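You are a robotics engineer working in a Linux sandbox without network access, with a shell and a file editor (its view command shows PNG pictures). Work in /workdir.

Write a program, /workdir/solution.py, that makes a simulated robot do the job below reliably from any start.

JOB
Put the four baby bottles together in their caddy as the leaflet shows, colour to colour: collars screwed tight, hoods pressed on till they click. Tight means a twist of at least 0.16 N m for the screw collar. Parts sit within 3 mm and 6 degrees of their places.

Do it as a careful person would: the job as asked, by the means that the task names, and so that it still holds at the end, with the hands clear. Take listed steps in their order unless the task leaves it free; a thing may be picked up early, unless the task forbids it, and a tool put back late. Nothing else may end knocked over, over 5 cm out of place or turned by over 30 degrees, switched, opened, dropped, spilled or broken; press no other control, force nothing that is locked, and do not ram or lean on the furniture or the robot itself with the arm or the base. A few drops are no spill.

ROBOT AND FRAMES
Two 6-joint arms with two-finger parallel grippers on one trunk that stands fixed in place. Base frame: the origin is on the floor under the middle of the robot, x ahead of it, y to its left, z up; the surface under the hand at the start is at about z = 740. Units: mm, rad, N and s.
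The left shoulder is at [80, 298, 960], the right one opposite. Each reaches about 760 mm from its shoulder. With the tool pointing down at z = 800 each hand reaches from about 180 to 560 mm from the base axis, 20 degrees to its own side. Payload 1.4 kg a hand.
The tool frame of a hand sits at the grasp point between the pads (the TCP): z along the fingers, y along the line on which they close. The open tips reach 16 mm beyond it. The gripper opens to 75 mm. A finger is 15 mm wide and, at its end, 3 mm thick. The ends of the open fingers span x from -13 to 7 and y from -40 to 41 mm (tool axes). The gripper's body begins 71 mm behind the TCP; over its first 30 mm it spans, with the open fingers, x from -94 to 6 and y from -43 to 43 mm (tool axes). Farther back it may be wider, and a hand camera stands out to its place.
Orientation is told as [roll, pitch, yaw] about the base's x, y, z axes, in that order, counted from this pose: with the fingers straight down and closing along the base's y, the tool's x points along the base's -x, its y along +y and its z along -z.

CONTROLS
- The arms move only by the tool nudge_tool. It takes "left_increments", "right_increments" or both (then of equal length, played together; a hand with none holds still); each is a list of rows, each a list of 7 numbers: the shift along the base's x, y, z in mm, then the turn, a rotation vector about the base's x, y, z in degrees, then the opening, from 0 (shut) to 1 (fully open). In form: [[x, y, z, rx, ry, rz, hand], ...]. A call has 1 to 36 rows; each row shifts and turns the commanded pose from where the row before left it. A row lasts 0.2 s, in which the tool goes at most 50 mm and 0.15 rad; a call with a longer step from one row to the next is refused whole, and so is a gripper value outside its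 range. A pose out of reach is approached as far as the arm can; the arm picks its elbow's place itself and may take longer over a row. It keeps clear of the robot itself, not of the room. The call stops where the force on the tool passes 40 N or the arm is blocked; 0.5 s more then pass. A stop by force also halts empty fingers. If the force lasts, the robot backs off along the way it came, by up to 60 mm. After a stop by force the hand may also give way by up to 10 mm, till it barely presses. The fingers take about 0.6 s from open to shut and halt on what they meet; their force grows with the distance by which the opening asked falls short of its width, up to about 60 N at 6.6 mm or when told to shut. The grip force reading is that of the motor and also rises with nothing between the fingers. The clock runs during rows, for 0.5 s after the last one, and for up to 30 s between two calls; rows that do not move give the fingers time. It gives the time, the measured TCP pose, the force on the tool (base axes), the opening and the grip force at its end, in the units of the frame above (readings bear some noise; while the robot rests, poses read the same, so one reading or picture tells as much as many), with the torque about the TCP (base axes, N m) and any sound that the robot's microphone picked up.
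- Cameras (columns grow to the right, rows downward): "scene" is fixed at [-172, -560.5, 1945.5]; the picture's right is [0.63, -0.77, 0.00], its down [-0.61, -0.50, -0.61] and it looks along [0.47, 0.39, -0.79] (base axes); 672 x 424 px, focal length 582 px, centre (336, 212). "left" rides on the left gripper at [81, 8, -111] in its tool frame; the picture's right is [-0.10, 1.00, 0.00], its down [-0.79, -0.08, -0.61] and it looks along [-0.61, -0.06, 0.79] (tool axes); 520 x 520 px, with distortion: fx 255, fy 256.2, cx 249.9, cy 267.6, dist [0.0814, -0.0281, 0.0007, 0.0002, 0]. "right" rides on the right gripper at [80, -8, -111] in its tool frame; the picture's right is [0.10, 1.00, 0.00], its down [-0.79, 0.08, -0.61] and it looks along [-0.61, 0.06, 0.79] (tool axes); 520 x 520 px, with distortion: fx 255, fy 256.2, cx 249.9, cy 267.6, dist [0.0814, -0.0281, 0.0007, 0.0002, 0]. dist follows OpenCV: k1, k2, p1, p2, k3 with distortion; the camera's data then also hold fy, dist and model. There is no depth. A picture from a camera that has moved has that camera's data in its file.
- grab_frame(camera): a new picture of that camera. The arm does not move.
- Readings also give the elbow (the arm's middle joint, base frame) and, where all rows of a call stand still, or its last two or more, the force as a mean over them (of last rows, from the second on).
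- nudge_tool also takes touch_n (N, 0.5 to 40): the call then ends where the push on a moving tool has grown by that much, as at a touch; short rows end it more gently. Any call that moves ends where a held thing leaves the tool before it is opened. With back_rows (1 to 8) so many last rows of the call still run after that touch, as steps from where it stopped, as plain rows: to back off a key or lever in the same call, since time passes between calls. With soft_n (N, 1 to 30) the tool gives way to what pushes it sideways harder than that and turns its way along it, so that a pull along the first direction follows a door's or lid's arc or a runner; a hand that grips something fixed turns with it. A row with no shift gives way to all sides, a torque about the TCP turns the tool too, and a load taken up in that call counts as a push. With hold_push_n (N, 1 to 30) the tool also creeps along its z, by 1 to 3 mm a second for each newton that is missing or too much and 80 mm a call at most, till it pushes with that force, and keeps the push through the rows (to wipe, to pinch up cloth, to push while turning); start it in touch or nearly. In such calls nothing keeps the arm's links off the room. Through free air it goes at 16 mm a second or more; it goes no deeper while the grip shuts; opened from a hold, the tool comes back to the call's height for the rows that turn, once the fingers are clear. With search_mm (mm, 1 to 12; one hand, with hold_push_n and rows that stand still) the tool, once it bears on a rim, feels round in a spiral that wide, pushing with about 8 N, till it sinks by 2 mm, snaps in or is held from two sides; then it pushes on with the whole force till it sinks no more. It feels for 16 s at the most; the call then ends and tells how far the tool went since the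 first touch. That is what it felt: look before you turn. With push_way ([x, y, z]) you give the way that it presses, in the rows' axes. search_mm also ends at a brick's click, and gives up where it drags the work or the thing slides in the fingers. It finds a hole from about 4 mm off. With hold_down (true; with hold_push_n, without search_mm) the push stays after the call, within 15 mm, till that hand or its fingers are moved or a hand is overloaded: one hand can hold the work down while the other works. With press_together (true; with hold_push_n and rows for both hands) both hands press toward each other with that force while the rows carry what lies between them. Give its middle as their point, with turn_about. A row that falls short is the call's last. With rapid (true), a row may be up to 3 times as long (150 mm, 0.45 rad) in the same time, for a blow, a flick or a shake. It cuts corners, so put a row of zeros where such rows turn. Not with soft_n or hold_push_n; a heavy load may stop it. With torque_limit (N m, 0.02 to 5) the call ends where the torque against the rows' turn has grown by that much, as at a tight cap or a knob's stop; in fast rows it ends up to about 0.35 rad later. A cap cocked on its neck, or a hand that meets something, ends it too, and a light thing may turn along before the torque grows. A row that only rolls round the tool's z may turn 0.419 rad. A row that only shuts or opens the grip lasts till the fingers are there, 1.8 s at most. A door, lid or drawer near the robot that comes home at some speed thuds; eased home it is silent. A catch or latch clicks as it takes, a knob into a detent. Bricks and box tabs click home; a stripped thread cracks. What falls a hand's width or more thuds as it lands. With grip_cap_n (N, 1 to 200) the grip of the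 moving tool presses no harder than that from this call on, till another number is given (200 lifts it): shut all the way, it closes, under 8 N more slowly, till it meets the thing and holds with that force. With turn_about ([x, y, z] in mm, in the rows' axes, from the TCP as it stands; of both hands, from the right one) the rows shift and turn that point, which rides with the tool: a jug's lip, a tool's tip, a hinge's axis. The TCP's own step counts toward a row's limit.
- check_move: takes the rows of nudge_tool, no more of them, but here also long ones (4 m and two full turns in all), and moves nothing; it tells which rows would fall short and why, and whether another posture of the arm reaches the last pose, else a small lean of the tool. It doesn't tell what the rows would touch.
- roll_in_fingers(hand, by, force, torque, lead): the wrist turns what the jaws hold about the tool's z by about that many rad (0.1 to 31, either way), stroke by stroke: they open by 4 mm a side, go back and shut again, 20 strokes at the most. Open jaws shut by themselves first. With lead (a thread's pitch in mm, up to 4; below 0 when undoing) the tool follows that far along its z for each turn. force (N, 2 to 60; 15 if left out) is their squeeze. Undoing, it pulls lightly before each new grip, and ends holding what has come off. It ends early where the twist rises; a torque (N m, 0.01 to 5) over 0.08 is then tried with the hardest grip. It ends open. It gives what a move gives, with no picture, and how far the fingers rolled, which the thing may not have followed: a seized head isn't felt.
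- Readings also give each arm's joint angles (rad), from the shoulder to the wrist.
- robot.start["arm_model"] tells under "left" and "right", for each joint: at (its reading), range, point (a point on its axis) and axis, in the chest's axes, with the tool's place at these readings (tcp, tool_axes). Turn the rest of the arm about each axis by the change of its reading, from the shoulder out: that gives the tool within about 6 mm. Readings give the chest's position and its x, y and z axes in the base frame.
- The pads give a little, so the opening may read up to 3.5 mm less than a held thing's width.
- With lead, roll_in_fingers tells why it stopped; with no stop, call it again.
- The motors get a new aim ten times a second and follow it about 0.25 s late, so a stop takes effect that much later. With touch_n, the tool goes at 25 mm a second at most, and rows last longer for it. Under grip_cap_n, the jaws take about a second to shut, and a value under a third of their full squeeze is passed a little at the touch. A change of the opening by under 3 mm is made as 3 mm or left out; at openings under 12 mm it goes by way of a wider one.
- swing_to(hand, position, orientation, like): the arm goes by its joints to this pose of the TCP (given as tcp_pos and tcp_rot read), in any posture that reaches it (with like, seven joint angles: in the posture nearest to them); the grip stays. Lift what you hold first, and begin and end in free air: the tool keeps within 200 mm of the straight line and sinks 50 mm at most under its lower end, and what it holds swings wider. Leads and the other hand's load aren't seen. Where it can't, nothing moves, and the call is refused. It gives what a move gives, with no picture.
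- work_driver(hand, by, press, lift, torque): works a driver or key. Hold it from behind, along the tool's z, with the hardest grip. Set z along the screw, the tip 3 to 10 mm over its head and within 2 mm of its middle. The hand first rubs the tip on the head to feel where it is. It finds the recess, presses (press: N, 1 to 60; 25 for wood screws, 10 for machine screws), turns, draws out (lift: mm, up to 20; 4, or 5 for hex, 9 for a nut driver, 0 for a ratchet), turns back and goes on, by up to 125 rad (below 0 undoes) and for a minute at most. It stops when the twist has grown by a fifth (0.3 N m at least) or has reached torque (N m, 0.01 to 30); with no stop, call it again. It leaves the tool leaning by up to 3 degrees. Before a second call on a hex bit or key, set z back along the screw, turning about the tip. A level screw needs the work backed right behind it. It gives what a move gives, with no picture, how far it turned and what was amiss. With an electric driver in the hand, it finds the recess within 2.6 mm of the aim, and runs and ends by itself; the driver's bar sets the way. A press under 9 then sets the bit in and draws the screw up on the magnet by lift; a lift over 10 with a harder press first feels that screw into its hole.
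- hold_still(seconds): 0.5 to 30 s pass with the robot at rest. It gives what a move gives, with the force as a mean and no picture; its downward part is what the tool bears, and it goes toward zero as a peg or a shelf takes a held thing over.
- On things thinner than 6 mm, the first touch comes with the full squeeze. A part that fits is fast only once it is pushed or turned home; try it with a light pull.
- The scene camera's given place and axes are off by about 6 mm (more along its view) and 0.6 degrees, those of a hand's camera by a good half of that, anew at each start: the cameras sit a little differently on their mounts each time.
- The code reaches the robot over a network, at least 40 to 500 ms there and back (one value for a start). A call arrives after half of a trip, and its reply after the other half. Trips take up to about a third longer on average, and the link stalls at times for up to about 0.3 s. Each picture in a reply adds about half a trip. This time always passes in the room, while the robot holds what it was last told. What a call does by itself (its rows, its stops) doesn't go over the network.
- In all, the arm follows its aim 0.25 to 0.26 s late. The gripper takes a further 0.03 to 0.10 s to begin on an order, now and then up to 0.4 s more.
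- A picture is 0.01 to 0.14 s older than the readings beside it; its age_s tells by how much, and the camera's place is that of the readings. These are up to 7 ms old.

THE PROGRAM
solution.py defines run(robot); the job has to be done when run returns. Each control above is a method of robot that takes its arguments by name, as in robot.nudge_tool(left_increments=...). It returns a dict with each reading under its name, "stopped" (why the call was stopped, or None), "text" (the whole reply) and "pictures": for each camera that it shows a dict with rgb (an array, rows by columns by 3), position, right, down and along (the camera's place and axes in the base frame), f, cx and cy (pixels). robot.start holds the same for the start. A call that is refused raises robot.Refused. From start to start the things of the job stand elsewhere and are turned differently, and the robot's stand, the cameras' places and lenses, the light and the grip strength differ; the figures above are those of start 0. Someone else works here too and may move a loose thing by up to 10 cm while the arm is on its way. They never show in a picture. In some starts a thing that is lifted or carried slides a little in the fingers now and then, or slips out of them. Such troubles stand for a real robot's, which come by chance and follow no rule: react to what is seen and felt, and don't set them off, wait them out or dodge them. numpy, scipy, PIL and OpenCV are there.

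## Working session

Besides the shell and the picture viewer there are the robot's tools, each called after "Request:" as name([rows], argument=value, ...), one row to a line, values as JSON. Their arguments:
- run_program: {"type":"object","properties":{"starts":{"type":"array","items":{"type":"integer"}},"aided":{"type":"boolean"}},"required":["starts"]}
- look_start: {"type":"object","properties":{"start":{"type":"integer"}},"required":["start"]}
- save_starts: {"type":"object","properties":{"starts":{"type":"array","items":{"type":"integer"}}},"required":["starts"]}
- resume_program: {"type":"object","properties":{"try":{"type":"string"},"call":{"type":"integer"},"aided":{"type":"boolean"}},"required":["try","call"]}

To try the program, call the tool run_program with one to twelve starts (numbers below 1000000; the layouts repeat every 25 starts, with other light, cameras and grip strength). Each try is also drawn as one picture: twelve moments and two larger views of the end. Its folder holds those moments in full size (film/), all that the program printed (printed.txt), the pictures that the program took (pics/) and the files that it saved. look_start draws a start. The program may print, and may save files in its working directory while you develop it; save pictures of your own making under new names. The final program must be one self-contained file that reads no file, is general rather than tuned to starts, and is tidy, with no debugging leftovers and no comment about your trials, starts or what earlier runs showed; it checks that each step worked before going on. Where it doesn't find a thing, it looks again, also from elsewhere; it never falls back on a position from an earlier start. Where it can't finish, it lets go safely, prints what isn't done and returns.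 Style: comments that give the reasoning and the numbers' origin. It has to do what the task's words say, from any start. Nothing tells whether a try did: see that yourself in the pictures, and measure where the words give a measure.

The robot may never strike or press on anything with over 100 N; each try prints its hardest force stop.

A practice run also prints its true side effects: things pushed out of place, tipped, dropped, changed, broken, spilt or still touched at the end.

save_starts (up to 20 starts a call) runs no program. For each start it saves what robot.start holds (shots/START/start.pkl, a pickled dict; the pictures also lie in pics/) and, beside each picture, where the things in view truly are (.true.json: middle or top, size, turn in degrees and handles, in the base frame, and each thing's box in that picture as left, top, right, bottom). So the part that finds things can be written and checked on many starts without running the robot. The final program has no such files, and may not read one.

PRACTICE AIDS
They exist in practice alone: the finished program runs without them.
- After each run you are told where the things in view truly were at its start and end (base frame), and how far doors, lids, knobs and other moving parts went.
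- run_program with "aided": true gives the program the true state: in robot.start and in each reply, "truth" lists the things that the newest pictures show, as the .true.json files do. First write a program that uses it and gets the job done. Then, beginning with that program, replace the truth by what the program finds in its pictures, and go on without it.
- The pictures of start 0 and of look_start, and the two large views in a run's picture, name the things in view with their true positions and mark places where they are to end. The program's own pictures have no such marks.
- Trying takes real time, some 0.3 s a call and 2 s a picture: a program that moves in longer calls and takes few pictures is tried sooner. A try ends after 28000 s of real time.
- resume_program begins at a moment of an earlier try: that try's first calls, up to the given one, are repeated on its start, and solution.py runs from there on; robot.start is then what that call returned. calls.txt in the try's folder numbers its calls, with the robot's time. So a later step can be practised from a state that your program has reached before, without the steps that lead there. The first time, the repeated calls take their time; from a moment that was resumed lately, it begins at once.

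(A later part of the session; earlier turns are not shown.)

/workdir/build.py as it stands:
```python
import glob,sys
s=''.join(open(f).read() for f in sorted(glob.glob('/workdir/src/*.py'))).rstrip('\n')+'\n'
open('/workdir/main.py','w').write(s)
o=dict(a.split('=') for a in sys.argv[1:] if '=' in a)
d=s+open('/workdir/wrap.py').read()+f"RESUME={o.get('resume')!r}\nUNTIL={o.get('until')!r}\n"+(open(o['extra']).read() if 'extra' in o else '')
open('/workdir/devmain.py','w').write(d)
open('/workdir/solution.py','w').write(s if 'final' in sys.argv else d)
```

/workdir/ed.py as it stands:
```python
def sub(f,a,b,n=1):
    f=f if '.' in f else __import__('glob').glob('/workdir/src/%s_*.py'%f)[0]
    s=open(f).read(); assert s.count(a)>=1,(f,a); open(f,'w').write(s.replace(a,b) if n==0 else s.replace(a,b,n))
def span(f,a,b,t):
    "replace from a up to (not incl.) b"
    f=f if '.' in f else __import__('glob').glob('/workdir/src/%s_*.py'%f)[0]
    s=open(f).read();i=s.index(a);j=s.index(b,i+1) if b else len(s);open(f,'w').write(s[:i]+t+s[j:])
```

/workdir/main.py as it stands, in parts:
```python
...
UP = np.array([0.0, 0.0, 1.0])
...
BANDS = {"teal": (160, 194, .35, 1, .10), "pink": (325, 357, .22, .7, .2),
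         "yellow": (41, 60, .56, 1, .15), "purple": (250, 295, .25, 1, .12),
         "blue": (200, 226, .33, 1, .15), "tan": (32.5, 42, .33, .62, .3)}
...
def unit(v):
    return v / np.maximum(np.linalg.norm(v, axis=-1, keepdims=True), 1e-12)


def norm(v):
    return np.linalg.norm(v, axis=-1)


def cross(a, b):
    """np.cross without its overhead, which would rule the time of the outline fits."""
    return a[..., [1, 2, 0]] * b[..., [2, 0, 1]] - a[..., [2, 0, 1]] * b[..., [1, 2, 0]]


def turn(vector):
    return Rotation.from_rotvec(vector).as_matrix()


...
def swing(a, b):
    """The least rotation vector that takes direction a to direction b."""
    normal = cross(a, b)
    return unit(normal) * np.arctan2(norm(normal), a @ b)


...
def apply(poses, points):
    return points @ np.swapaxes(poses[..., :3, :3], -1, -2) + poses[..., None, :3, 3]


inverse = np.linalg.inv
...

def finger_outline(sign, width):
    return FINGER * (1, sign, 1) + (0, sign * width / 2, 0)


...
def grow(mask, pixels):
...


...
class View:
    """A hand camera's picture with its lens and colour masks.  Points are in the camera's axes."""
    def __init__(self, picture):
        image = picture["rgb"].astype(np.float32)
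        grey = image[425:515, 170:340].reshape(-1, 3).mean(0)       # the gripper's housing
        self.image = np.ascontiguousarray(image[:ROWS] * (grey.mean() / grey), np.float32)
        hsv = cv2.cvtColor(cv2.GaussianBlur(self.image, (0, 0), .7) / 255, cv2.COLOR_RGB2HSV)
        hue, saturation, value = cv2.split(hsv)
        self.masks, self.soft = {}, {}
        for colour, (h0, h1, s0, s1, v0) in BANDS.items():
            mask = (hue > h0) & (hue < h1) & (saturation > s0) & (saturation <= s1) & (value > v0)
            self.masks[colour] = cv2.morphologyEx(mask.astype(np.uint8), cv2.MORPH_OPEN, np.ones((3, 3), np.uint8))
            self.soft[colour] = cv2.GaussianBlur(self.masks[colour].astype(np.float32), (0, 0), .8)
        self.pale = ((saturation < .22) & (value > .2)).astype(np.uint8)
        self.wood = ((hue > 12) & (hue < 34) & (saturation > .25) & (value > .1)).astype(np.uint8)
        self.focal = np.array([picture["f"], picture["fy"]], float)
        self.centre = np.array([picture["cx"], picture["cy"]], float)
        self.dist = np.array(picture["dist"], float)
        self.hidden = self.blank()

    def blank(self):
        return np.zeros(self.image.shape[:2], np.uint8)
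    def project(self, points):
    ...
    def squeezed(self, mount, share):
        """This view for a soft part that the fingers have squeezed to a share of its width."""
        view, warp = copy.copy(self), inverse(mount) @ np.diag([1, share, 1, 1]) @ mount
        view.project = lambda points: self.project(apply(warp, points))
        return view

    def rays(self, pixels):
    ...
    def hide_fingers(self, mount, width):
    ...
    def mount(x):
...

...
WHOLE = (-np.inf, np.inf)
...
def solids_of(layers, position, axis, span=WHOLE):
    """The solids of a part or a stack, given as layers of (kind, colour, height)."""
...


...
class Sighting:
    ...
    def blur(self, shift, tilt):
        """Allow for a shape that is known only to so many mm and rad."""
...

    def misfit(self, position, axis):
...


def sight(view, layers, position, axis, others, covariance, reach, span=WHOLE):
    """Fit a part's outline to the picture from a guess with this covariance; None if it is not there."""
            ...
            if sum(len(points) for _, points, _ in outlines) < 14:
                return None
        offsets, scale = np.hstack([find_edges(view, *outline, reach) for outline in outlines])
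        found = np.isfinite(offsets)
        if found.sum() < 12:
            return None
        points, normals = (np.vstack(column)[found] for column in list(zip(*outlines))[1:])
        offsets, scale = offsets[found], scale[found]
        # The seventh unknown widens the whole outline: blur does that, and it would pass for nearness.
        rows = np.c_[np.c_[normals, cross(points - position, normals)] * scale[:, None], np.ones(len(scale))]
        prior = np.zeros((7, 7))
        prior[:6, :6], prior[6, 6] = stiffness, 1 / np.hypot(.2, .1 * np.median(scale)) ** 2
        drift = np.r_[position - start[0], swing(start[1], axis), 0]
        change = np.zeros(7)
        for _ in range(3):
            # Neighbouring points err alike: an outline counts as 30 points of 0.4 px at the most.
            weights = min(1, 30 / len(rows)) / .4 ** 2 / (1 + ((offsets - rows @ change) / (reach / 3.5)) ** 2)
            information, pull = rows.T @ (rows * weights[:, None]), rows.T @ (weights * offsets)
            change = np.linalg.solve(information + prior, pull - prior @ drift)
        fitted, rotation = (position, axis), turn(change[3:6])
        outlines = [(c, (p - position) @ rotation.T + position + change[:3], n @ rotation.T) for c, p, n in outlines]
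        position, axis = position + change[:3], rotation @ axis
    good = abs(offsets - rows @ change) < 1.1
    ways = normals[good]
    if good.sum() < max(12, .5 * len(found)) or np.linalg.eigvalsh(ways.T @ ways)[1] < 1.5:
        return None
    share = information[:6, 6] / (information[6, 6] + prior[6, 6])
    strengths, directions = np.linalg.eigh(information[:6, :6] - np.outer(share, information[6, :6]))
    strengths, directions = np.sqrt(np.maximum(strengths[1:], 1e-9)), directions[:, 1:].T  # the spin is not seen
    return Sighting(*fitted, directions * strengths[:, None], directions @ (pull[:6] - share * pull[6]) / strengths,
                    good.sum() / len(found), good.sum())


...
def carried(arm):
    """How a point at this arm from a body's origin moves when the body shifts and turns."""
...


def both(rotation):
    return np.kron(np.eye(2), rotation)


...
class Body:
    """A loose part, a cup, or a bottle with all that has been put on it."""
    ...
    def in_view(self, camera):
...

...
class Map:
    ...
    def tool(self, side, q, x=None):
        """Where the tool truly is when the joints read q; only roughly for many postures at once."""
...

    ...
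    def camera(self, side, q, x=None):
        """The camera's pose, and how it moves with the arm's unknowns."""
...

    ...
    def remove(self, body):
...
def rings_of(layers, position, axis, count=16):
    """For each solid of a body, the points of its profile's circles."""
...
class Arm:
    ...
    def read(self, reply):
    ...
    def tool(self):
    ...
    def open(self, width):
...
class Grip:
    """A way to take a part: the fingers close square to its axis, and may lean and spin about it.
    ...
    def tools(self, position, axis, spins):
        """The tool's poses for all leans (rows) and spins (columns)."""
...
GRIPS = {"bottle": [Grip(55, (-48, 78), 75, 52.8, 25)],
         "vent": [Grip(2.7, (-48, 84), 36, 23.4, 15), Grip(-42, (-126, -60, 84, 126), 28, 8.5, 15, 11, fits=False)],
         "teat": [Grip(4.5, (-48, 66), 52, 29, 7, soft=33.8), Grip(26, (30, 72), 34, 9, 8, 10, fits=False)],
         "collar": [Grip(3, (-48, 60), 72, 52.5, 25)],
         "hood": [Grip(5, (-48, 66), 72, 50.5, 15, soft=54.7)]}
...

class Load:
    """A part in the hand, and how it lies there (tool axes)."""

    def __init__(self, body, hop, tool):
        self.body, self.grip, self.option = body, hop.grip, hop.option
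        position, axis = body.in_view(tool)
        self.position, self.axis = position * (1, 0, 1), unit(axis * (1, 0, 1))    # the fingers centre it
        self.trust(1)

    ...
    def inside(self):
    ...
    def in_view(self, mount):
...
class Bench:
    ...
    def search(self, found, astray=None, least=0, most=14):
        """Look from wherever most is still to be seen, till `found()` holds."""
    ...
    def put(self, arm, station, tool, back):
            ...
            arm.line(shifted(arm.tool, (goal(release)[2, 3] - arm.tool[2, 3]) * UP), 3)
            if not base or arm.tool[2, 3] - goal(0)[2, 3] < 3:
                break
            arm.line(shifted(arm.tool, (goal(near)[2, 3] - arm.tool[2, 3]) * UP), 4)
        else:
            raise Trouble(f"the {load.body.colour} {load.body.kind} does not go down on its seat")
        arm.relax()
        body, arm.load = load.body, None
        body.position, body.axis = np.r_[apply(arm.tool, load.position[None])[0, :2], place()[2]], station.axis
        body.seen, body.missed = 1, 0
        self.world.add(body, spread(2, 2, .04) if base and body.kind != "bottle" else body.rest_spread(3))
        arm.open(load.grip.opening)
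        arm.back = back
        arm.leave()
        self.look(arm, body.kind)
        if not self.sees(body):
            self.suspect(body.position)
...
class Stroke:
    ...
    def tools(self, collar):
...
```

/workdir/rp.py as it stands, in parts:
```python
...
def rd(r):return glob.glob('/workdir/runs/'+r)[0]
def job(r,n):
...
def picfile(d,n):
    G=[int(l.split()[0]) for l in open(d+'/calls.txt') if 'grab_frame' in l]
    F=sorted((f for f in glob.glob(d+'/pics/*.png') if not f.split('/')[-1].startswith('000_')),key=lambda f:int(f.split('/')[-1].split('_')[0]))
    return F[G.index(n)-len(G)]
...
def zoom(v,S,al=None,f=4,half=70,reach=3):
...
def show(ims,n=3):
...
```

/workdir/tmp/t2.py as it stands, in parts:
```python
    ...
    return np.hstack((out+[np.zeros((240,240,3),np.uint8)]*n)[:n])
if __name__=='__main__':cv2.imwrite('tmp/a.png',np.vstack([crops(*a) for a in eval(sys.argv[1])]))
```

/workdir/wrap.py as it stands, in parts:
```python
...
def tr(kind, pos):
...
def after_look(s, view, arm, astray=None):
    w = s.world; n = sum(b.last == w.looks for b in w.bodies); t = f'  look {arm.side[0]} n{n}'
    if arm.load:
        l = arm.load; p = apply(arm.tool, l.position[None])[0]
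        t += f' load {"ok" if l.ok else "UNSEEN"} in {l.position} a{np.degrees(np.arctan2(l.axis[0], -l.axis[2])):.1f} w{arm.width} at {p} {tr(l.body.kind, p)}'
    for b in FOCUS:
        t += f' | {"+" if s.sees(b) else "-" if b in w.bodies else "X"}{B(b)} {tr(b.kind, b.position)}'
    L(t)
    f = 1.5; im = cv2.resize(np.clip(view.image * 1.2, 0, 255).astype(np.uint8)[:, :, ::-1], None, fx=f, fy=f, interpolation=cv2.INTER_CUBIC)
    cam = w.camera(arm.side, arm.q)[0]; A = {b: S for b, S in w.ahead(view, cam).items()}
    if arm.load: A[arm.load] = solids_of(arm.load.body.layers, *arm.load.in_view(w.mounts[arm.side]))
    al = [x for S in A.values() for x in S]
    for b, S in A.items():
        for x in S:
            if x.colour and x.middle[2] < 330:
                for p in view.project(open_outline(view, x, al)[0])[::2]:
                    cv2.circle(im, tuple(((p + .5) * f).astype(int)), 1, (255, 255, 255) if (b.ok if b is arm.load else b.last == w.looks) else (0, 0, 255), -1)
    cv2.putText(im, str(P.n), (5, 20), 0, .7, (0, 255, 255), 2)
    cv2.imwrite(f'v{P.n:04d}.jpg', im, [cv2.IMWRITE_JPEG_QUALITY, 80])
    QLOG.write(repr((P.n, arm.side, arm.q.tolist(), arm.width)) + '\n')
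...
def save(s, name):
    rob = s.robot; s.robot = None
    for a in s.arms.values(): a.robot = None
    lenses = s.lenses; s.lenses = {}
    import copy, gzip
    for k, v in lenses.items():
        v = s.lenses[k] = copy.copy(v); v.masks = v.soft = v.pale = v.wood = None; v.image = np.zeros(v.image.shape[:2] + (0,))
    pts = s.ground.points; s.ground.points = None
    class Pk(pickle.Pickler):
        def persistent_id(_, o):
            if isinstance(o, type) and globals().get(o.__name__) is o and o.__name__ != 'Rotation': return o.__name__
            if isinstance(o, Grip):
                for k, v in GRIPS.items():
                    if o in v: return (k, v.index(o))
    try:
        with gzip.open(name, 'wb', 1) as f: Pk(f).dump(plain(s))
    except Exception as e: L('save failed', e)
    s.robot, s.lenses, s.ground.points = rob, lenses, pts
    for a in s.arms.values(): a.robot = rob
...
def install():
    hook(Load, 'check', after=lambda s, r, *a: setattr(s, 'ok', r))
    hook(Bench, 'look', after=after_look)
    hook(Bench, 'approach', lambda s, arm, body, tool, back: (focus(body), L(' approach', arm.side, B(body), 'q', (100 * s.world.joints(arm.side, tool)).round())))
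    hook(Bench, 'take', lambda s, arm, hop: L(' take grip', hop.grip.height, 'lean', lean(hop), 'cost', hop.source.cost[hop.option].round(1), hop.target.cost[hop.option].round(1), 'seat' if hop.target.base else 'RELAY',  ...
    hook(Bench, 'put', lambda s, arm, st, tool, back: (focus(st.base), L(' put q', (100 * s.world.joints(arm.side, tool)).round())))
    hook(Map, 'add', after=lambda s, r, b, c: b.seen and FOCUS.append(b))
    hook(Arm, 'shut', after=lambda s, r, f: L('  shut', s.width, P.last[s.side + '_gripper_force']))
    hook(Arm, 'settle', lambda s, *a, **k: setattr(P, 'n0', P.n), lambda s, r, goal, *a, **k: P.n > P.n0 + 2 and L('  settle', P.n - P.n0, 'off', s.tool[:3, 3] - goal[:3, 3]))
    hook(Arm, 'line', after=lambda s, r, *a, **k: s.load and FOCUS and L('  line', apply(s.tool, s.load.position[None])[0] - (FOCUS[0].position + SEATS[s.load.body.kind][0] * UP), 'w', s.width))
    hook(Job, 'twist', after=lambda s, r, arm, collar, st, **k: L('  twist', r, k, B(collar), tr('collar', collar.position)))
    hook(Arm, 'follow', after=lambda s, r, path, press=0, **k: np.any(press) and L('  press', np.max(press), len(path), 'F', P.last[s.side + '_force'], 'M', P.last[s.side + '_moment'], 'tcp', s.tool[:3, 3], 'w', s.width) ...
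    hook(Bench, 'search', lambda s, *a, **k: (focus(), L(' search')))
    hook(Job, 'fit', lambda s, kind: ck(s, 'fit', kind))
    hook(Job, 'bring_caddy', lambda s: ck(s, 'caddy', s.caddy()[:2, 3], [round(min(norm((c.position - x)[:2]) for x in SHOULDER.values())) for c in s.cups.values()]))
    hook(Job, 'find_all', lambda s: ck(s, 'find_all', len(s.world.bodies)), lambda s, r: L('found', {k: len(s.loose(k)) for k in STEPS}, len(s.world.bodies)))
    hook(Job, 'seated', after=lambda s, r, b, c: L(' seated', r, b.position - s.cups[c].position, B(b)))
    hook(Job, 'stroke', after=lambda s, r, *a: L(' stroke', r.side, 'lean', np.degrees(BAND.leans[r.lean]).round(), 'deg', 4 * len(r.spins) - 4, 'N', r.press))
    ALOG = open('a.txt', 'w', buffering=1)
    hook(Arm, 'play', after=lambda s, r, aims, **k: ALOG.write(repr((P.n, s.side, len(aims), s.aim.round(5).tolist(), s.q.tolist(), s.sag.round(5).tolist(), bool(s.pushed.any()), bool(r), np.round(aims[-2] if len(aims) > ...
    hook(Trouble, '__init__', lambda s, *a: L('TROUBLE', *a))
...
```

View /workdir/tmp/a.png

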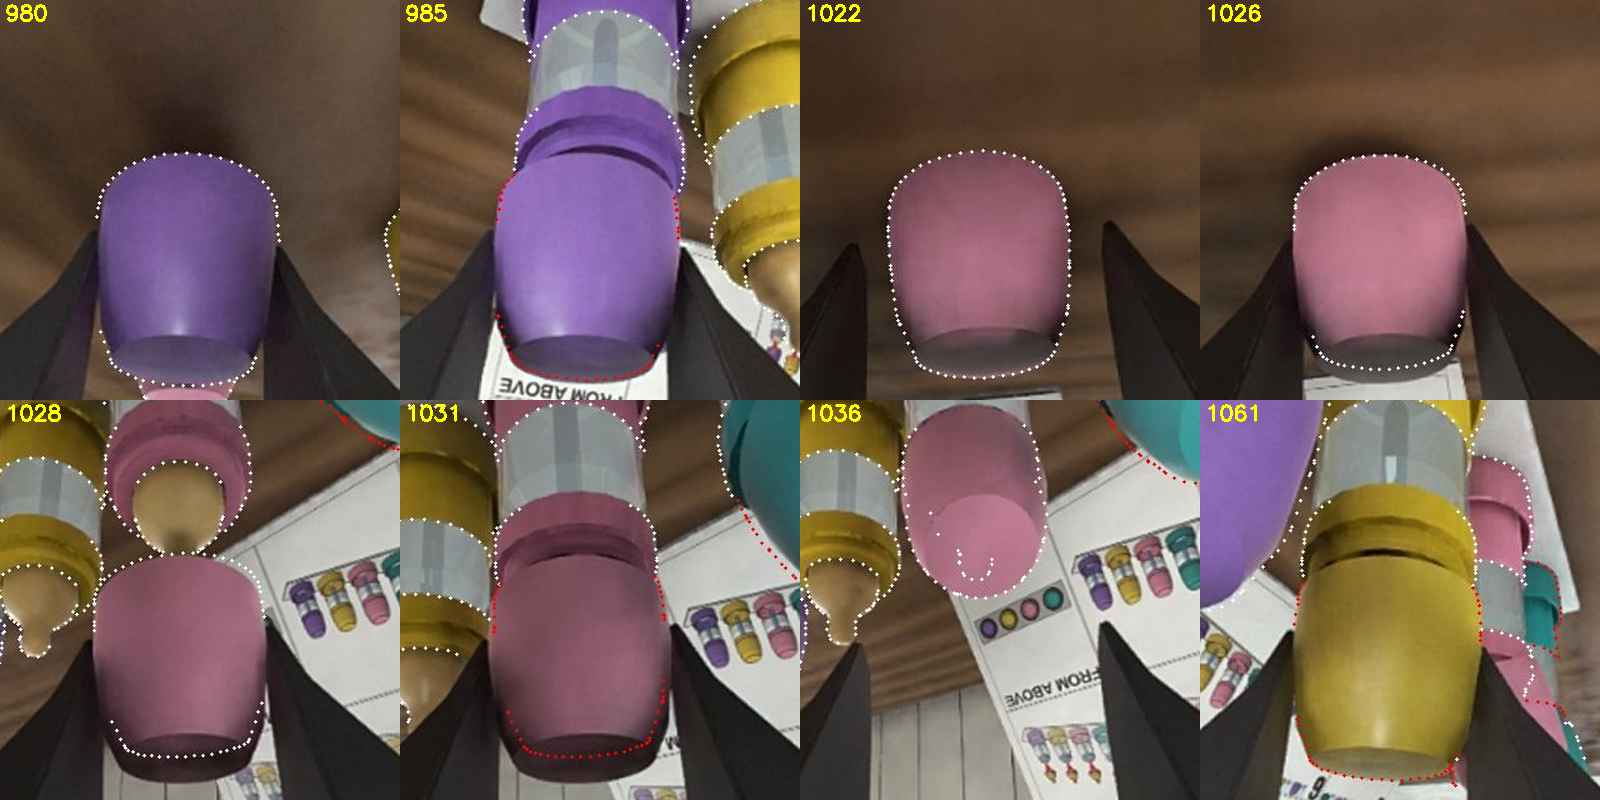

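```bash
cd /workdir && cat > slides.py <<'EOF'
import re,glob,sys,numpy as np
np.set_printoptions(precision=1,suppress=True,linewidth=200)
V=lambda s:np.array(s.split(),float)
tot=0
for d in sorted(sum((glob.glob('runs/'+a+'*') for a in sys.argv[1:]),[])):
    L=open(d+'/log.txt').read().split('\n')
    G=np.median([V(m) for l in L if 'load' not in l for m in re.findall(r'\+\w+ \w+ \[[^]]*\] t\d+ s\d+ true-est \[([^]]*)\]',l)],0)
    cur=None;C=[]
    for l in L:
        if ' take grip' in l: cur=[l.split()[0],' '.join(l.split()[4:7]),None,[]];C.append(cur)
        if ' approach' in l and cur and not cur[2]: cur[2]=l.split()[5]
        m=re.search(r'^ *(\d+).*load (\w+) in \[([^]]*)\] a(\S+) w(\S+) at \[([^]]*)\] (?:true-est \[([^]]*)\] tilt (\d+))?',l)
        if m and cur: cur[3].append((int(m[1]),m[2],V(m[3]),float(m[4]),float(m[5]),V(m[7])-G if m[7] else None,m[8]))
        if '!!' in l and ('left the' in l or 'thud' in l): print(d[5:],l[:130])
    for n,g,k,S in C:
        if not S: continue
        tot+=1;lean=float(g.split()[-1])
        di=max(np.linalg.norm(s[2]-S[0][2]) for s in S);da=max(abs((s[3]+lean+180)%360-180) for s in S)
        e=max([np.linalg.norm(s[5]) for s in S if s[5] is not None and np.linalg.norm(s[5])<40] or [0])
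        if di>3 or da>5 or e>5:
            print(d[5:],k,g,' ; '.join(f'{s[0]}{"?"*(s[1]!="ok")} d{(s[2]-S[0][2])[::2]} a{s[3]+lean:.0f} e{"" if s[5] is None else np.linalg.norm(s[5]).round()} t{s[6]}' for s in S[:4]))
print(tot,'carries')
EOF
./py slides.py 044 | sed -E 's/ +/ /g; s/\[ /[/g; s/ \]/]/g' | cut -c1-200
```

```text
044_start0 vent 2.7 lean -36.0 219 d[0. 0.] a-0 e3.0 t78 ; 221 d[0.2 -0.2] a1 e2.0 t1 ; 224 d[0.4 -0.6] a5 e2.0 t2 ; 230 d[0.2 -0.2] a4 e7.0 t6
044_start0 vent -42 lean 102.0 285 d[0. 0.] a-5 e9.0 t79 ; 287 d[-1.9 -4.3] a-0 e3.0 t75
044_start0 vent -42 lean 84.0 334 d[0. 0.] a-13 e8.0 t78 ; 336 d[-0.7 -1.2] a-12 e8.0 t65
044_start0 vent 2.7 lean 54.0 355 d[0. 0.] a-0 e6.0 t78 ; 357 d[0.5 -1.4] a0 e2.0 t1 ; 361 d[0.2 -1.1] a1 e3.0 t1 ; 367 d[0.1 -0.6] a1 e1.0 t0
044_start0 teat 4.5 lean 24.0 416 d[0. 0.] a1 e5.0 t0 ; 418 d[0. 0.] a1 e3.0 t1 ; 421 d[-0.1 -0.3] a1 e2.0 t1
044_start0 teat 4.5 lean 18.0 510 d[0. 0.] a0 e5.0 t16 ; 512 d[0.1 -0.2] a0 e1.0 t2 ; 515 d[0. 0.] a1 e2.0 t2
044_start0 collar 3 lean 30.0 891 d[0. 0.] a0 e3.0 t0 ; 893 d[0.2 -0.2] a0 e1.0 t1 ; 897 d[0.5 -0.8] a0 e1.0 t0 ; 902 d[0.7 -1.] a0 e1.0 t0
044_start0 hood 5 lean 24.0 1161 d[0. 0.] a1 e tNone ; 1163 d[-1.5 5.4] a-3 e tNone ; 1168? d[-1.5 5.4] a-3 e tNone
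044_start1 356 678 !! stopped in row 10 (right hand): the held thing left the tool; the commanded pose is now the measured one []
044_start1 vent 2.7 lean -36.0 224 d[0. 0.] a1 e1.0 t78 ; 226 d[0.1 -0.3] a1 e3.0 t1 ; 230 d[-0.1 0.1] a5 e2.0 t1 ; 234 d[1.5 -2.] a13 e6.0 t4
044_start1 vent 2.7 lean 84.0 379 d[0. 0.] a-1 e0.0 t77 ; 383 d[0. 5.8] a-1 e6.0 t1 ; 390? d[0. 5.8] a-1 e10.0 t12 ; 396? d[0. 5.8] a-1 e13.0 t19
044_start1 vent 2.7 lean 36.0 459 d[0. 0.] a-0 e3.0 t78 ; 461 d[-0.6 0.9] a-0 e2.0 t0 ; 466 d[-2.2 1.5] a16 e24.0 t22 ; 468 d[-2.2 1.7] a18 e23.0 t21
044_start2 teat 4.5 lean 30.0 385 d[0. 0.] a0 e6.0 t13 ; 387 d[0.5 -1.] a-0 e2.0 t1 ; 390 d[0.8 -1.3] a-1 e3.0 t1 ; 392 d[0.8 -1.3] a-1 e3.0 t0
044_start2 teat 26 lean 54.0 458 d[0. 0.] a7 e20.0 t0 ; 460 d[0.2 0.4] a6 e12.0 t8
044_start2 hood 5 lean 30.0 1070 d[0. 0.] a-12 e tNone ; 1072? d[0. 0.] a-12 e tNone ; 1075 d[2.1 -5.1] a-20 e tNone ; 1077? d[2.1 -5.1] a-20 e tNone
044_start3 hood 5 lean 18.0 951 d[0. 0.] a-4 e10.0 t0 ; 953 d[0.2 3.6] a-8 e15.0 t4 ; 956? d[0.2 3.6] a-8 e17.0 t8
044_start3 hood 5 lean 24.0 1026 d[0. 0.] a-3 e8.0 t0 ; 1028 d[1.3 3.5] a-8 e13.0 t3 ; 1031? d[1.3 3.5] a-8 e16.0 t9
044_start4 vent 2.7 lean 78.0 203 d[0. 0.] a0 e0.0 t78 ; 205 d[-0.4 0.9] a-1 e2.0 t1 ; 208? d[-0.4 0.9] a-1 e1.0 t1 ; 214? d[-0.4 0.9] a-1 e2.0 t2
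044_start5 vent 2.7 lean 12.0 192 d[0. 0.] a-0 e7.0 t4 ; 194 d[-0.3 0.5] a-0 e2.0 t1 ; 197 d[0.2 -0.2] a-2 e1.0 t1 ; 203 d[0.1 0.] a-1 e2.0 t2
044_start5 vent 2.7 lean 66.0 268 d[0. 0.] a-6 e9.0 t81 ; 271 d[0. -0.1] a-7 e3.0 t0 ; 274 d[-3. 3.2] a-3 e3.0 t1 ; 278 d[-4.2 4.1] a0 e5.0 t4
044_start7 vent 2.7 lean -48.0 308 d[0. 0.] a2 e2.0 t78 ; 310 d[0.7 -0.1] a2 e8.0 t6 ; 313 d[0.7 0.2] a1 e7.0 t6 ; 315 d[0.7 0.1] a1 e7.0 t6
044_start7 collar 3 lean 24.0 561 d[0. 0.] a0 e3.0 t0 ; 563 d[-0.3 0.6] a0 e1.0 t0 ; 566 d[0. 0.2] a0 e1.0 t0 ; 572 d[0. 0.3] a-0 e1.0 t0
044_start7 collar 3 lean 48.0 835 d[0. 0.] a-2 e7.0 t0 ; 837 d[1.8 0.5] a4 e3.0 t6 ; 841 d[2.1 0.8] a4 e2.0 t0 ; 845 d[1.9 0.6] a4 e1.0 t1
044_start7 hood 5 lean 36.0 1116? d[0. 0.] a0 e tNone ; 1118 d[-2.1 8.4] a-3 e tNone ; 1121 d[0.5 5.3] a-9 e tNone ; 1123? d[0.5 5.3] a-9 e tNone
137 carries
```

```bash
cd /workdir && cat > crop.py <<'EOF'
from rp import *
ims=[]
for a in sys.argv[1:]:
    if '_' in a: r=a;continue
    im=cv2.resize(cv2.imread(f'{rd(r)}/v{int(a):04d}.jpg')[70:500,175:605],(400,400),interpolation=cv2.INTER_CUBIC)
    cv2.putText(im,r[4:]+' '+a,(5,20),0,.7,(0,255,255),2);ims.append(im)
show(ims,4)
EOF
./py crop.py 044_start5 268 271 274 278 044_start7 308 310 835 837 044_start0 331 334 044_start2 456 458
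```

```text
[ WARN:0@0.364] global loadsave.cpp:275 findDecoder imread_('/workdir/runs/044_start0/v0331.jpg'): can't open/read file: check file path/integrity
Traceback (most recent call last):
  File "/workdir/crop.py", line 5, in <module>
    im=cv2.resize(cv2.imread(f'{rd(r)}/v{int(a):04d}.jpg')[70:500,175:605],(400,400),interpolation=cv2.INTER_CUBIC)
                  ~~~~~~~~~~~~~~~~~~~~~~~~~~~~~~~~~~~~~~~~^^^^^^^^^^^^^^^^
TypeError: 'NoneType' object is not subscriptable
```

```bash
cd /workdir && sed -i "s|    im=cv2.resize(cv2.imread(f'{rd(r)}/v{int(a):04d}.jpg')|    a=str(max(n for n in looks(r) if n<=int(a)))\n&|" crop.py && ./py crop.py 044_start5 268 271 274 278 044_start7 308 310 835 837 044_start0 331 334 044_start2 456 458
```

```text
(no output)
```

View /workdir/tmp/a.png

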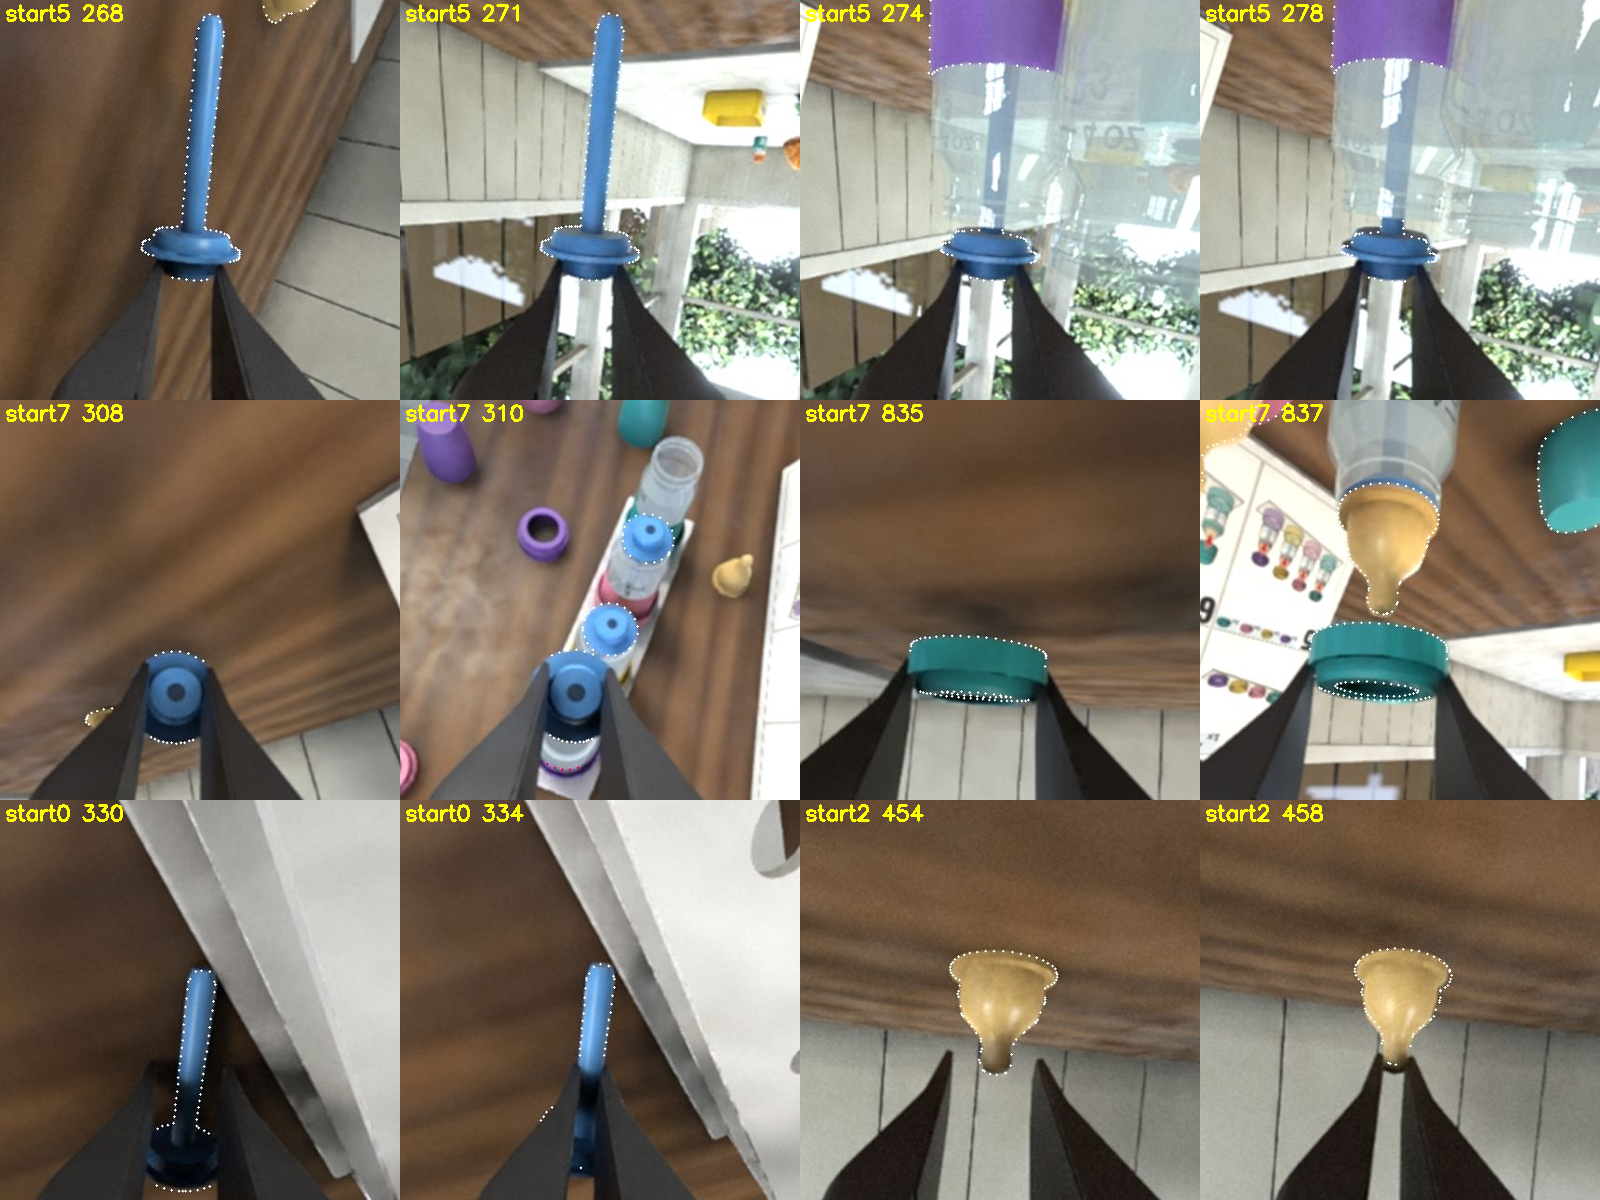

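```bash
cd /workdir && cat > carries.py <<'EOF'
"collect all in-hand looks: tmp/carries.pkl"
from rp import *
import re,pickle
V=lambda s:np.array(s.split(),float)
out=[]
for d in sorted(sum((glob.glob('runs/'+a+'*') for a in sys.argv[1:]),[])):
    r=d[5:];L=open(d+'/log.txt').read().split('\n');cur=None;C=[]
    Q={q[0]:q for q in map(eval,open(d+'/q.txt'))}
    G=[int(l.split()[0]) for l in open(d+'/calls.txt') if 'grab_frame' in l]
    F=sorted((f for f in glob.glob(d+'/pics/*.png') if not f.split('/')[-1].startswith('000_')),key=lambda f:int(f.split('/')[-1].split('_')[0]))
    for l in L:
        w=l.split()
        if ' take grip' in l: cur=dict(r=r,n=int(w[0]),h=float(w[4]),lean=float(w[6]),kind=None,looks=[]);C.append(cur)
        if ' approach' in l and cur and not cur['kind']: cur['colour'],cur['kind']=w[4:6]
        if 'TROUBLE' in l: cur=None
        m=re.search(r'^ *(\d+).*load (\w+) in \[([^]]*)\] a(\S+) w(\S+)',l)
        if m and cur and len(cur['looks'])<4: cur['looks'].append(dict(n=int(m[1]),old=(V(m[3]),float(m[4]))))
    for c in C:
        if not c['looks']: continue
        j=job(r,c['n'])
        near=[b for b in j.world.bodies if (b.kind,b.colour)==(c['kind'],c['colour']) and not b.placed]
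        side=Q[c['looks'][0]['n']][1];t=j.world.tool(side,np.array(Q[c['looks'][0]['n']][2]))[:3,3]
        if near: j.world.remove(min(near,key=lambda b:norm(b.position-t)))
        c['mount']=j.world.mounts[side]
        for k in c['looks']:
            _,h,q,w=Q[k['n']][:4];k['w']=w;k['file']=F[G.index(k['n'])-len(G)]
            cam=j.world.camera(h,np.array(q))[0];k['down']=-UP@j.world.tool(h,np.array(q))[:3,:3]
            k['others']=[(b.layers,*b.in_view(cam),b.span) for b in j.world.bodies if 30<b.in_view(cam)[0][2]<330]
        out.append(c)
pickle.dump(out,open('tmp/carries.pkl','wb'));print(len(out),sum(len(c['looks']) for c in out))
EOF
time ./py carries.py 044 043
```

```text
144 510
real	0m2.363s
user	0m1.880s
sys	0m0.310s
```

```bash
cd /workdir && cat > tmp/e.py <<'EOF'
from ed import *
sub('2','''        self.hidden = self.blank()

    def blank(self):''','''        self.hue, self.value = hue, value
        self.hidden = self.blank()
        self.squeeze = np.zeros(3)                  # the line along which a soft part is squeezed

    def blank(self):''')
sub('2','''        view.project = lambda points: self.project(apply(warp, points))
        return view
''','''        view.project, view.squeeze = lambda points: self.project(apply(warp, points)), mount[1, :3]
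        return view

    def lit(self, colour):
        """This view without the pixels that may be of this colour in the hand's shadow."""
        low, high, _, _, least = BANDS[colour]
        alike = abs((self.hue - (low + high) / 2 + 180) % 360 - 180) < (high - low) * DARK[0]
        view = copy.copy(self)
        dark = (self.value < DARK[1]) | alike & (self.value < least + DARK[2])
        view.hidden = self.hidden | grow(cv2.erode(dark.astype(np.uint8), np.ones((3, 3))), 3)
        return view
''')
sub('2','def finger_outline','DARK = [1.0, .1, .06]\n\n\ndef finger_outline')
span('2','        # The seventh unknown widens','        for _ in range(3):\n            # Neigh','''        # Two more unknowns would else pass for nearness: blur widens the whole outline, and how far
        # a soft part is squeezed is known only to 3 per cent.
        squeeze = (normals @ view.squeeze) * ((points - position) @ view.squeeze)
        rows = np.c_[np.c_[normals, cross(points - position, normals), squeeze] * scale[:, None], np.ones(len(scale))]
        prior = np.diag(np.r_[np.zeros(6), 1 / .03, 1 / np.hypot(.2, .1 * np.median(scale))] ** 2)
        prior[:6, :6] = stiffness
        drift = np.r_[position - start[0], swing(start[1], axis), 0, 0]
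        change = np.zeros(8)
''')
span('2','    share = information[:6, 6]','    strengths, directions = np.sqrt','''    share = information[:6, 6:] @ inverse((information + prior)[6:, 6:])
    strengths, directions = np.linalg.eigh(information[:6, :6] - share @ information[6:, :6])
''')
sub('2','(pull[:6] - share * pull[6])','(pull[:6] - share @ pull[6:])')
span('6','class Load:',None,'''PAR = dict(loose=4, reach=12, support=.75, gain=.2, blur=(.3, .015), near=4, tilt=.03, lit=True, count=30)


class Load:
    """A part in the hand, and how it lies there (tool axes)."""

    def __init__(self, body, hop, tool):
        self.body, self.grip, self.option = body, hop.grip, hop.option
        position, axis = body.in_view(tool)
        self.inside = self.anchor = position * (1, 0, 1), unit(axis * (1, 0, 1))   # the fingers centre it

    def points(self):
        return np.vstack([rings.reshape(-1, 3) for rings in rings_of(self.body.layers, *self.inside, count=8)])

    def in_view(self, mount, inside=None):
        position, axis = inside or self.inside
        return (position - mount[:3, 3]) @ mount[:3, :3], axis @ mount[:3, :3]

    def fitted(self, view, mount, others, looseness, reach):
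        """The sighting and the pose that it gives, if the part may have slid along the pads and pivoted between them."""
        (position, axis), into = self.anchor, both(mount[:3, :3].T)
        lever = carried(position - (0, 0, self.grip.depth))
        covariance = lever @ np.diag(np.square([looseness, .4, looseness, .015, PAR["tilt"] * looseness, .015])) @ lever.T
        span = (-1, 16) if self.body.kind == "teat" and self.grip.fits else WHOLE   # the nipple is in shadow
        guess = self.in_view(mount, self.anchor)
        sighting = sight(view, self.body.layers, *guess, others, into @ covariance @ into.T, reach, span)
        if not sighting:
            return None, None
        sighting.blur(*PAR["blur"])
        rows = sighting.rows @ into
        change = covariance @ rows.T @ np.linalg.solve(rows @ covariance @ rows.T + np.eye(5), sighting.misfit(*guess))
        return sighting, (position + change[:3], turn(change[3:]) @ axis)

    def check(self, view, mount, width, others):
        """Measure how the part lies in the hand.  False if it is not seen there.

        Shadows and a view from end on allow many poses, so a slide has to fit much better than none.
        """
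        if PAR["lit"]:
            view = view.lit(self.body.colour)
        if self.grip.soft:                          # the pads give about 1.3 mm
            view = view.squeezed(mount, min(1, (width + 1.3) / self.grip.soft))
        still, here = self.fitted(view, mount, others, 1, PAR["near"])
        slid, there = self.fitted(view, mount, others, PAR["loose"], PAR["reach"])
        self.debug = [s and (round(s.support, 2), s.count) for s in (still, slid)]
        if slid and slid.count > PAR["count"] and slid.support > max(PAR["support"], still.support + PAR["gain"] if still else 0):
            self.inside = self.anchor = there
        elif still:
            self.inside = here
        else:
            return False
        return True
''')
sub('7','apply(arm.tool, load.position[None])','apply(arm.tool, load.inside[0][None])')
sub('6','Grip(26, (30, 72), 34, 9, 8, 10, fits=False)','Grip(26, (30, 72), 34, 9, 8, 10, fits=False, soft=12.0)')
sub('wrap.py','l = arm.load; p = apply(arm.tool, l.position[None])[0]','l = arm.load; l.position, l.axis = l.inside; p = apply(arm.tool, l.position[None])[0]')
sub('wrap.py','s.load.position[None]','s.load.inside[0][None]')
sub('wrap.py','''"UNSEEN"} in''','''"UNSEEN"} in''')
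sub('wrap.py',''' {tr(l.body.kind, p)}\'''',''' {tr(l.body.kind, p)} {str(l.debug).replace("np.float64","").replace("np.int64","")}\'''')
sub('wrap.py','v.masks = v.soft = v.pale = v.wood = None','v.masks = v.soft = v.pale = v.wood = v.hue = v.value = None')
EOF
./py tmp/e.py && python3 build.py && cat > inhand.py <<'EOF'
from rp import *
import pickle,types
C=pickle.load(open('tmp/carries.pkl','rb'))
def view(k,mount):
    f=k['file'];p=json.load(open(f[:-3]+'json'));p['rgb']=cv2.imread(f)[:,:,::-1];v=View(p);v.hide_fingers(mount,k['w']);return v
def load(c,slide=None):
    g=next(g for g in GRIPS[c['kind']] if g.height==c['h']);i=list(np.degrees(g.leans).round()).index(c['lean'])
    tool=g.tools(np.zeros(3),UP,np.zeros(1))[i,0]
    l=Load(Body(c['kind'],c['colour'],np.zeros(3),UP),types.SimpleNamespace(grip=g,option=0),tool);nom=l.inside
    if slide is not None:
        R=turn(np.array([0,slide[2],0]));o=np.array([0,0,g.depth])
        l.inside=l.anchor=(o+R@(nom[0]-o)+(slide[0],0,slide[1]),R@nom[1])
    return l,nom
def err(l,nom):return norm(l.inside[0]-nom[0]),np.degrees(norm(swing(l.inside[1],nom[1])))
if __name__=='__main__':
  variants=[eval('dict(%s)'%a) for a in sys.argv[1:] if '=' in a] or [{}]
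  base=dict(PAR);dark=list(DARK);R=[[] for v in variants];rng=np.random.default_rng(0)
  for c in C:
    if 'only' in os.environ and c['kind'] not in os.environ['only']: continue
    Vs=[(view(k,c['mount']),[s for o in k['others'] for s in solids_of(*o)],k) for k in c['looks'][:3]]
    a=rng.uniform(0,6.3);sl=[rng.uniform(2,6)*np.cos(a),0,rng.choice([-1,1])*rng.uniform(.05,.17)];sl[1]=sl[0]*np.tan(a)
    for res,var in zip(R,variants):
        PAR.update(base);PAR.update(var);DARK[:]=var.get('dark',dark);row=[]
        for s in (None,sl):
            l,nom=load(c,s);e=[];dbg=[]
            for v,o,k in Vs: ok=l.check(v,c['mount'],k['w'],o);e.append(err(l,nom)+(ok,));dbg.append(l.debug)
            row.append(np.array(e))
            if s is None and len(variants)==1 and (row[0][:,0].max()>3 or row[0][:,1].max()>4): print(c['r'],c['kind'],c['h'],c['lean'],[k['n'] for k in c['looks'][:3]],row[0][:,:2].round(0).tolist(),str(dbg).replace('np.float64','').replace('np.int64','').replace('(','').replace(')',''))
        res.append((c['kind']+('' if l.grip.fits else '2'),row))
  for var,res in zip(variants,R):
    print(var)
    for kind in sorted({r[0] for r in res}):
        a=np.array([r[1][0].max(0) for r in res if r[0]==kind]);b=np.array([r[1][1][-1] for r in res if r[0]==kind]);seen=np.mean(np.concatenate([r[1][0][:,2] for r in res if r[0]==kind]))
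        print(f'  {kind:7s} n{len(a)} seen {seen:.2f} still: mm {np.percentile(a[:,0],[50,90,100]).round(1)} deg {np.percentile(a[:,1],[50,90,100]).round(1)} | slid: mm {np.percentile(b[:,0],[50,75,90]).round(1)} deg {np.percentile(b[:,1],[50,75,90]).round(1)}')
EOF
time ./py inhand.py
```

```text
044_start1 vent 2.7 36.0 [459, 461, 466] [[1.0, 0.0], [2.0, 0.0], [2.0, 7.0]] [[0.97, 155, 0.98, 157], [0.92, 144, 0.94, 146], [0.7, 40, 0.85, 50]]
044_start2 teat 4.5 30.0 [364, 366, 369] [[0.0, 0.0], [3.0, 1.0], [3.0, 1.0]] [[None, None], [0.9, 47, 0.94, 47], [0.93, 54, 1.0, 56]]
044_start2 teat 26.0 54.0 [458, 460] [[5.0, 3.0], [5.0, 3.0]] [[None, 0.92, 72], [0.77, 82, 0.77, 82]]
044_start3 vent 2.7 84.0 [243, 245, 249] [[4.0, 1.0], [4.0, 1.0], [4.0, 1.0]] [[0.9, 154, 0.9, 154], [0.73, 123, 0.73, 123], [0.56, 25, 0.67, 29]]
044_start5 vent 2.7 66.0 [268, 271, 274] [[8.0, 6.0], [8.0, 7.0], [8.0, 7.0]] [[0.66, 124, 0.97, 187], [0.68, 133, 0.68, 133], [None, 0.64, 49]]
044_start6 bottle 55.0 42.0 [174, 176, 180] [[4.0, 1.0], [4.0, 0.0], [5.0, 0.0]] [[0.91, 118, 0.99, 121], [None, 0.81, 91], [0.78, 76, 0.78, 76]]
044_start7 hood 5.0 36.0 [1116, 1118, 1121] [[0.0, 0.0], [10.0, 4.0], [9.0, 5.0]] [[None, None], [None, 0.85, 81], [0.75, 44, None]]
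{}
  bottle  n35 seen 1.00 still: mm [1.2 2.3 4.8] deg [0.6 1.  1.9] | slid: mm [2.5 3.6 4.9] deg [1.8 3.2 4.5]
  collar  n23 seen 0.97 still: mm [0.8 1.8 2.5] deg [0.4 0.9 2.5] | slid: mm [1.4 2.6 3. ] deg [1.5 2.4 3.2]
  hood    n28 seen 0.65 still: mm [ 1.   2.  10.1] deg [0.4 1.5 5.3] | slid: mm [2.3 4.  5.7] deg [5.1 6.  7. ]
  teat    n24 seen 0.76 still: mm [0.8 1.7 3.1] deg [0.7 2.1 2.3] | slid: mm [2.5 3.8 4.6] deg [3.4 5.1 5.5]
  teat2   n1 seen 1.00 still: mm [4.9 4.9 4.9] deg [2.9 2.9 2.9] | slid: mm [5.2 5.2 5.2] deg [0.5 0.5 0.5]
  vent    n27 seen 0.91 still: mm [1.  2.2 7.7] deg [0.8 1.6 6.6] | slid: mm [2.7 3.1 4.1] deg [4.3 6.  7.8]
  vent2   n6 seen 0.92 still: mm [1.  1.6 1.7] deg [0.5 0.8 0.9] | slid: mm [3.  5.7 6.9] deg [2.4 4.9 6. ]
real	0m17.558s
user	0m17.056s
sys	0m0.203s
```

```bash
cd /workdir && cat > tmp/h5.py <<'EOF'
from inhand import *
ims=[]
want=[(a.split(':')[0],int(a.split(':')[1])) for a in sys.argv[1:]]
for c in C:
    for k in c['looks']:
        if (c['r'],k['n']) in want:
            l,nom=load(c);v=view(k,c['mount']).lit(c['colour']);o=[s for x in k['others'] for s in solids_of(*x)]
            if l.grip.soft: vv=v.squeezed(c['mount'],min(1,(k['w']+1.3)/l.grip.soft))
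            else: vv=v
            S=solids_of(l.body.layers,*l.in_view(c['mount']))
            ims.append(zoom(vv,S,S+o,f=3,half=66,reach=6));cv2.putText(ims[-1],f"{k['n']} w{k['w']}",(5,20),0,.7,(0,255,255),2)
show(ims,4)
EOF
./py tmp/h5.py 044_start7:1116 044_start7:1118 044_start7:1121 044_start3:1026 044_start3:1028 044_start3:1031 044_start2:1070 044_start2:1072 044_start2:364 044_start2:366 044_start6:174 044_start6:176
```

```text
(no output)
```

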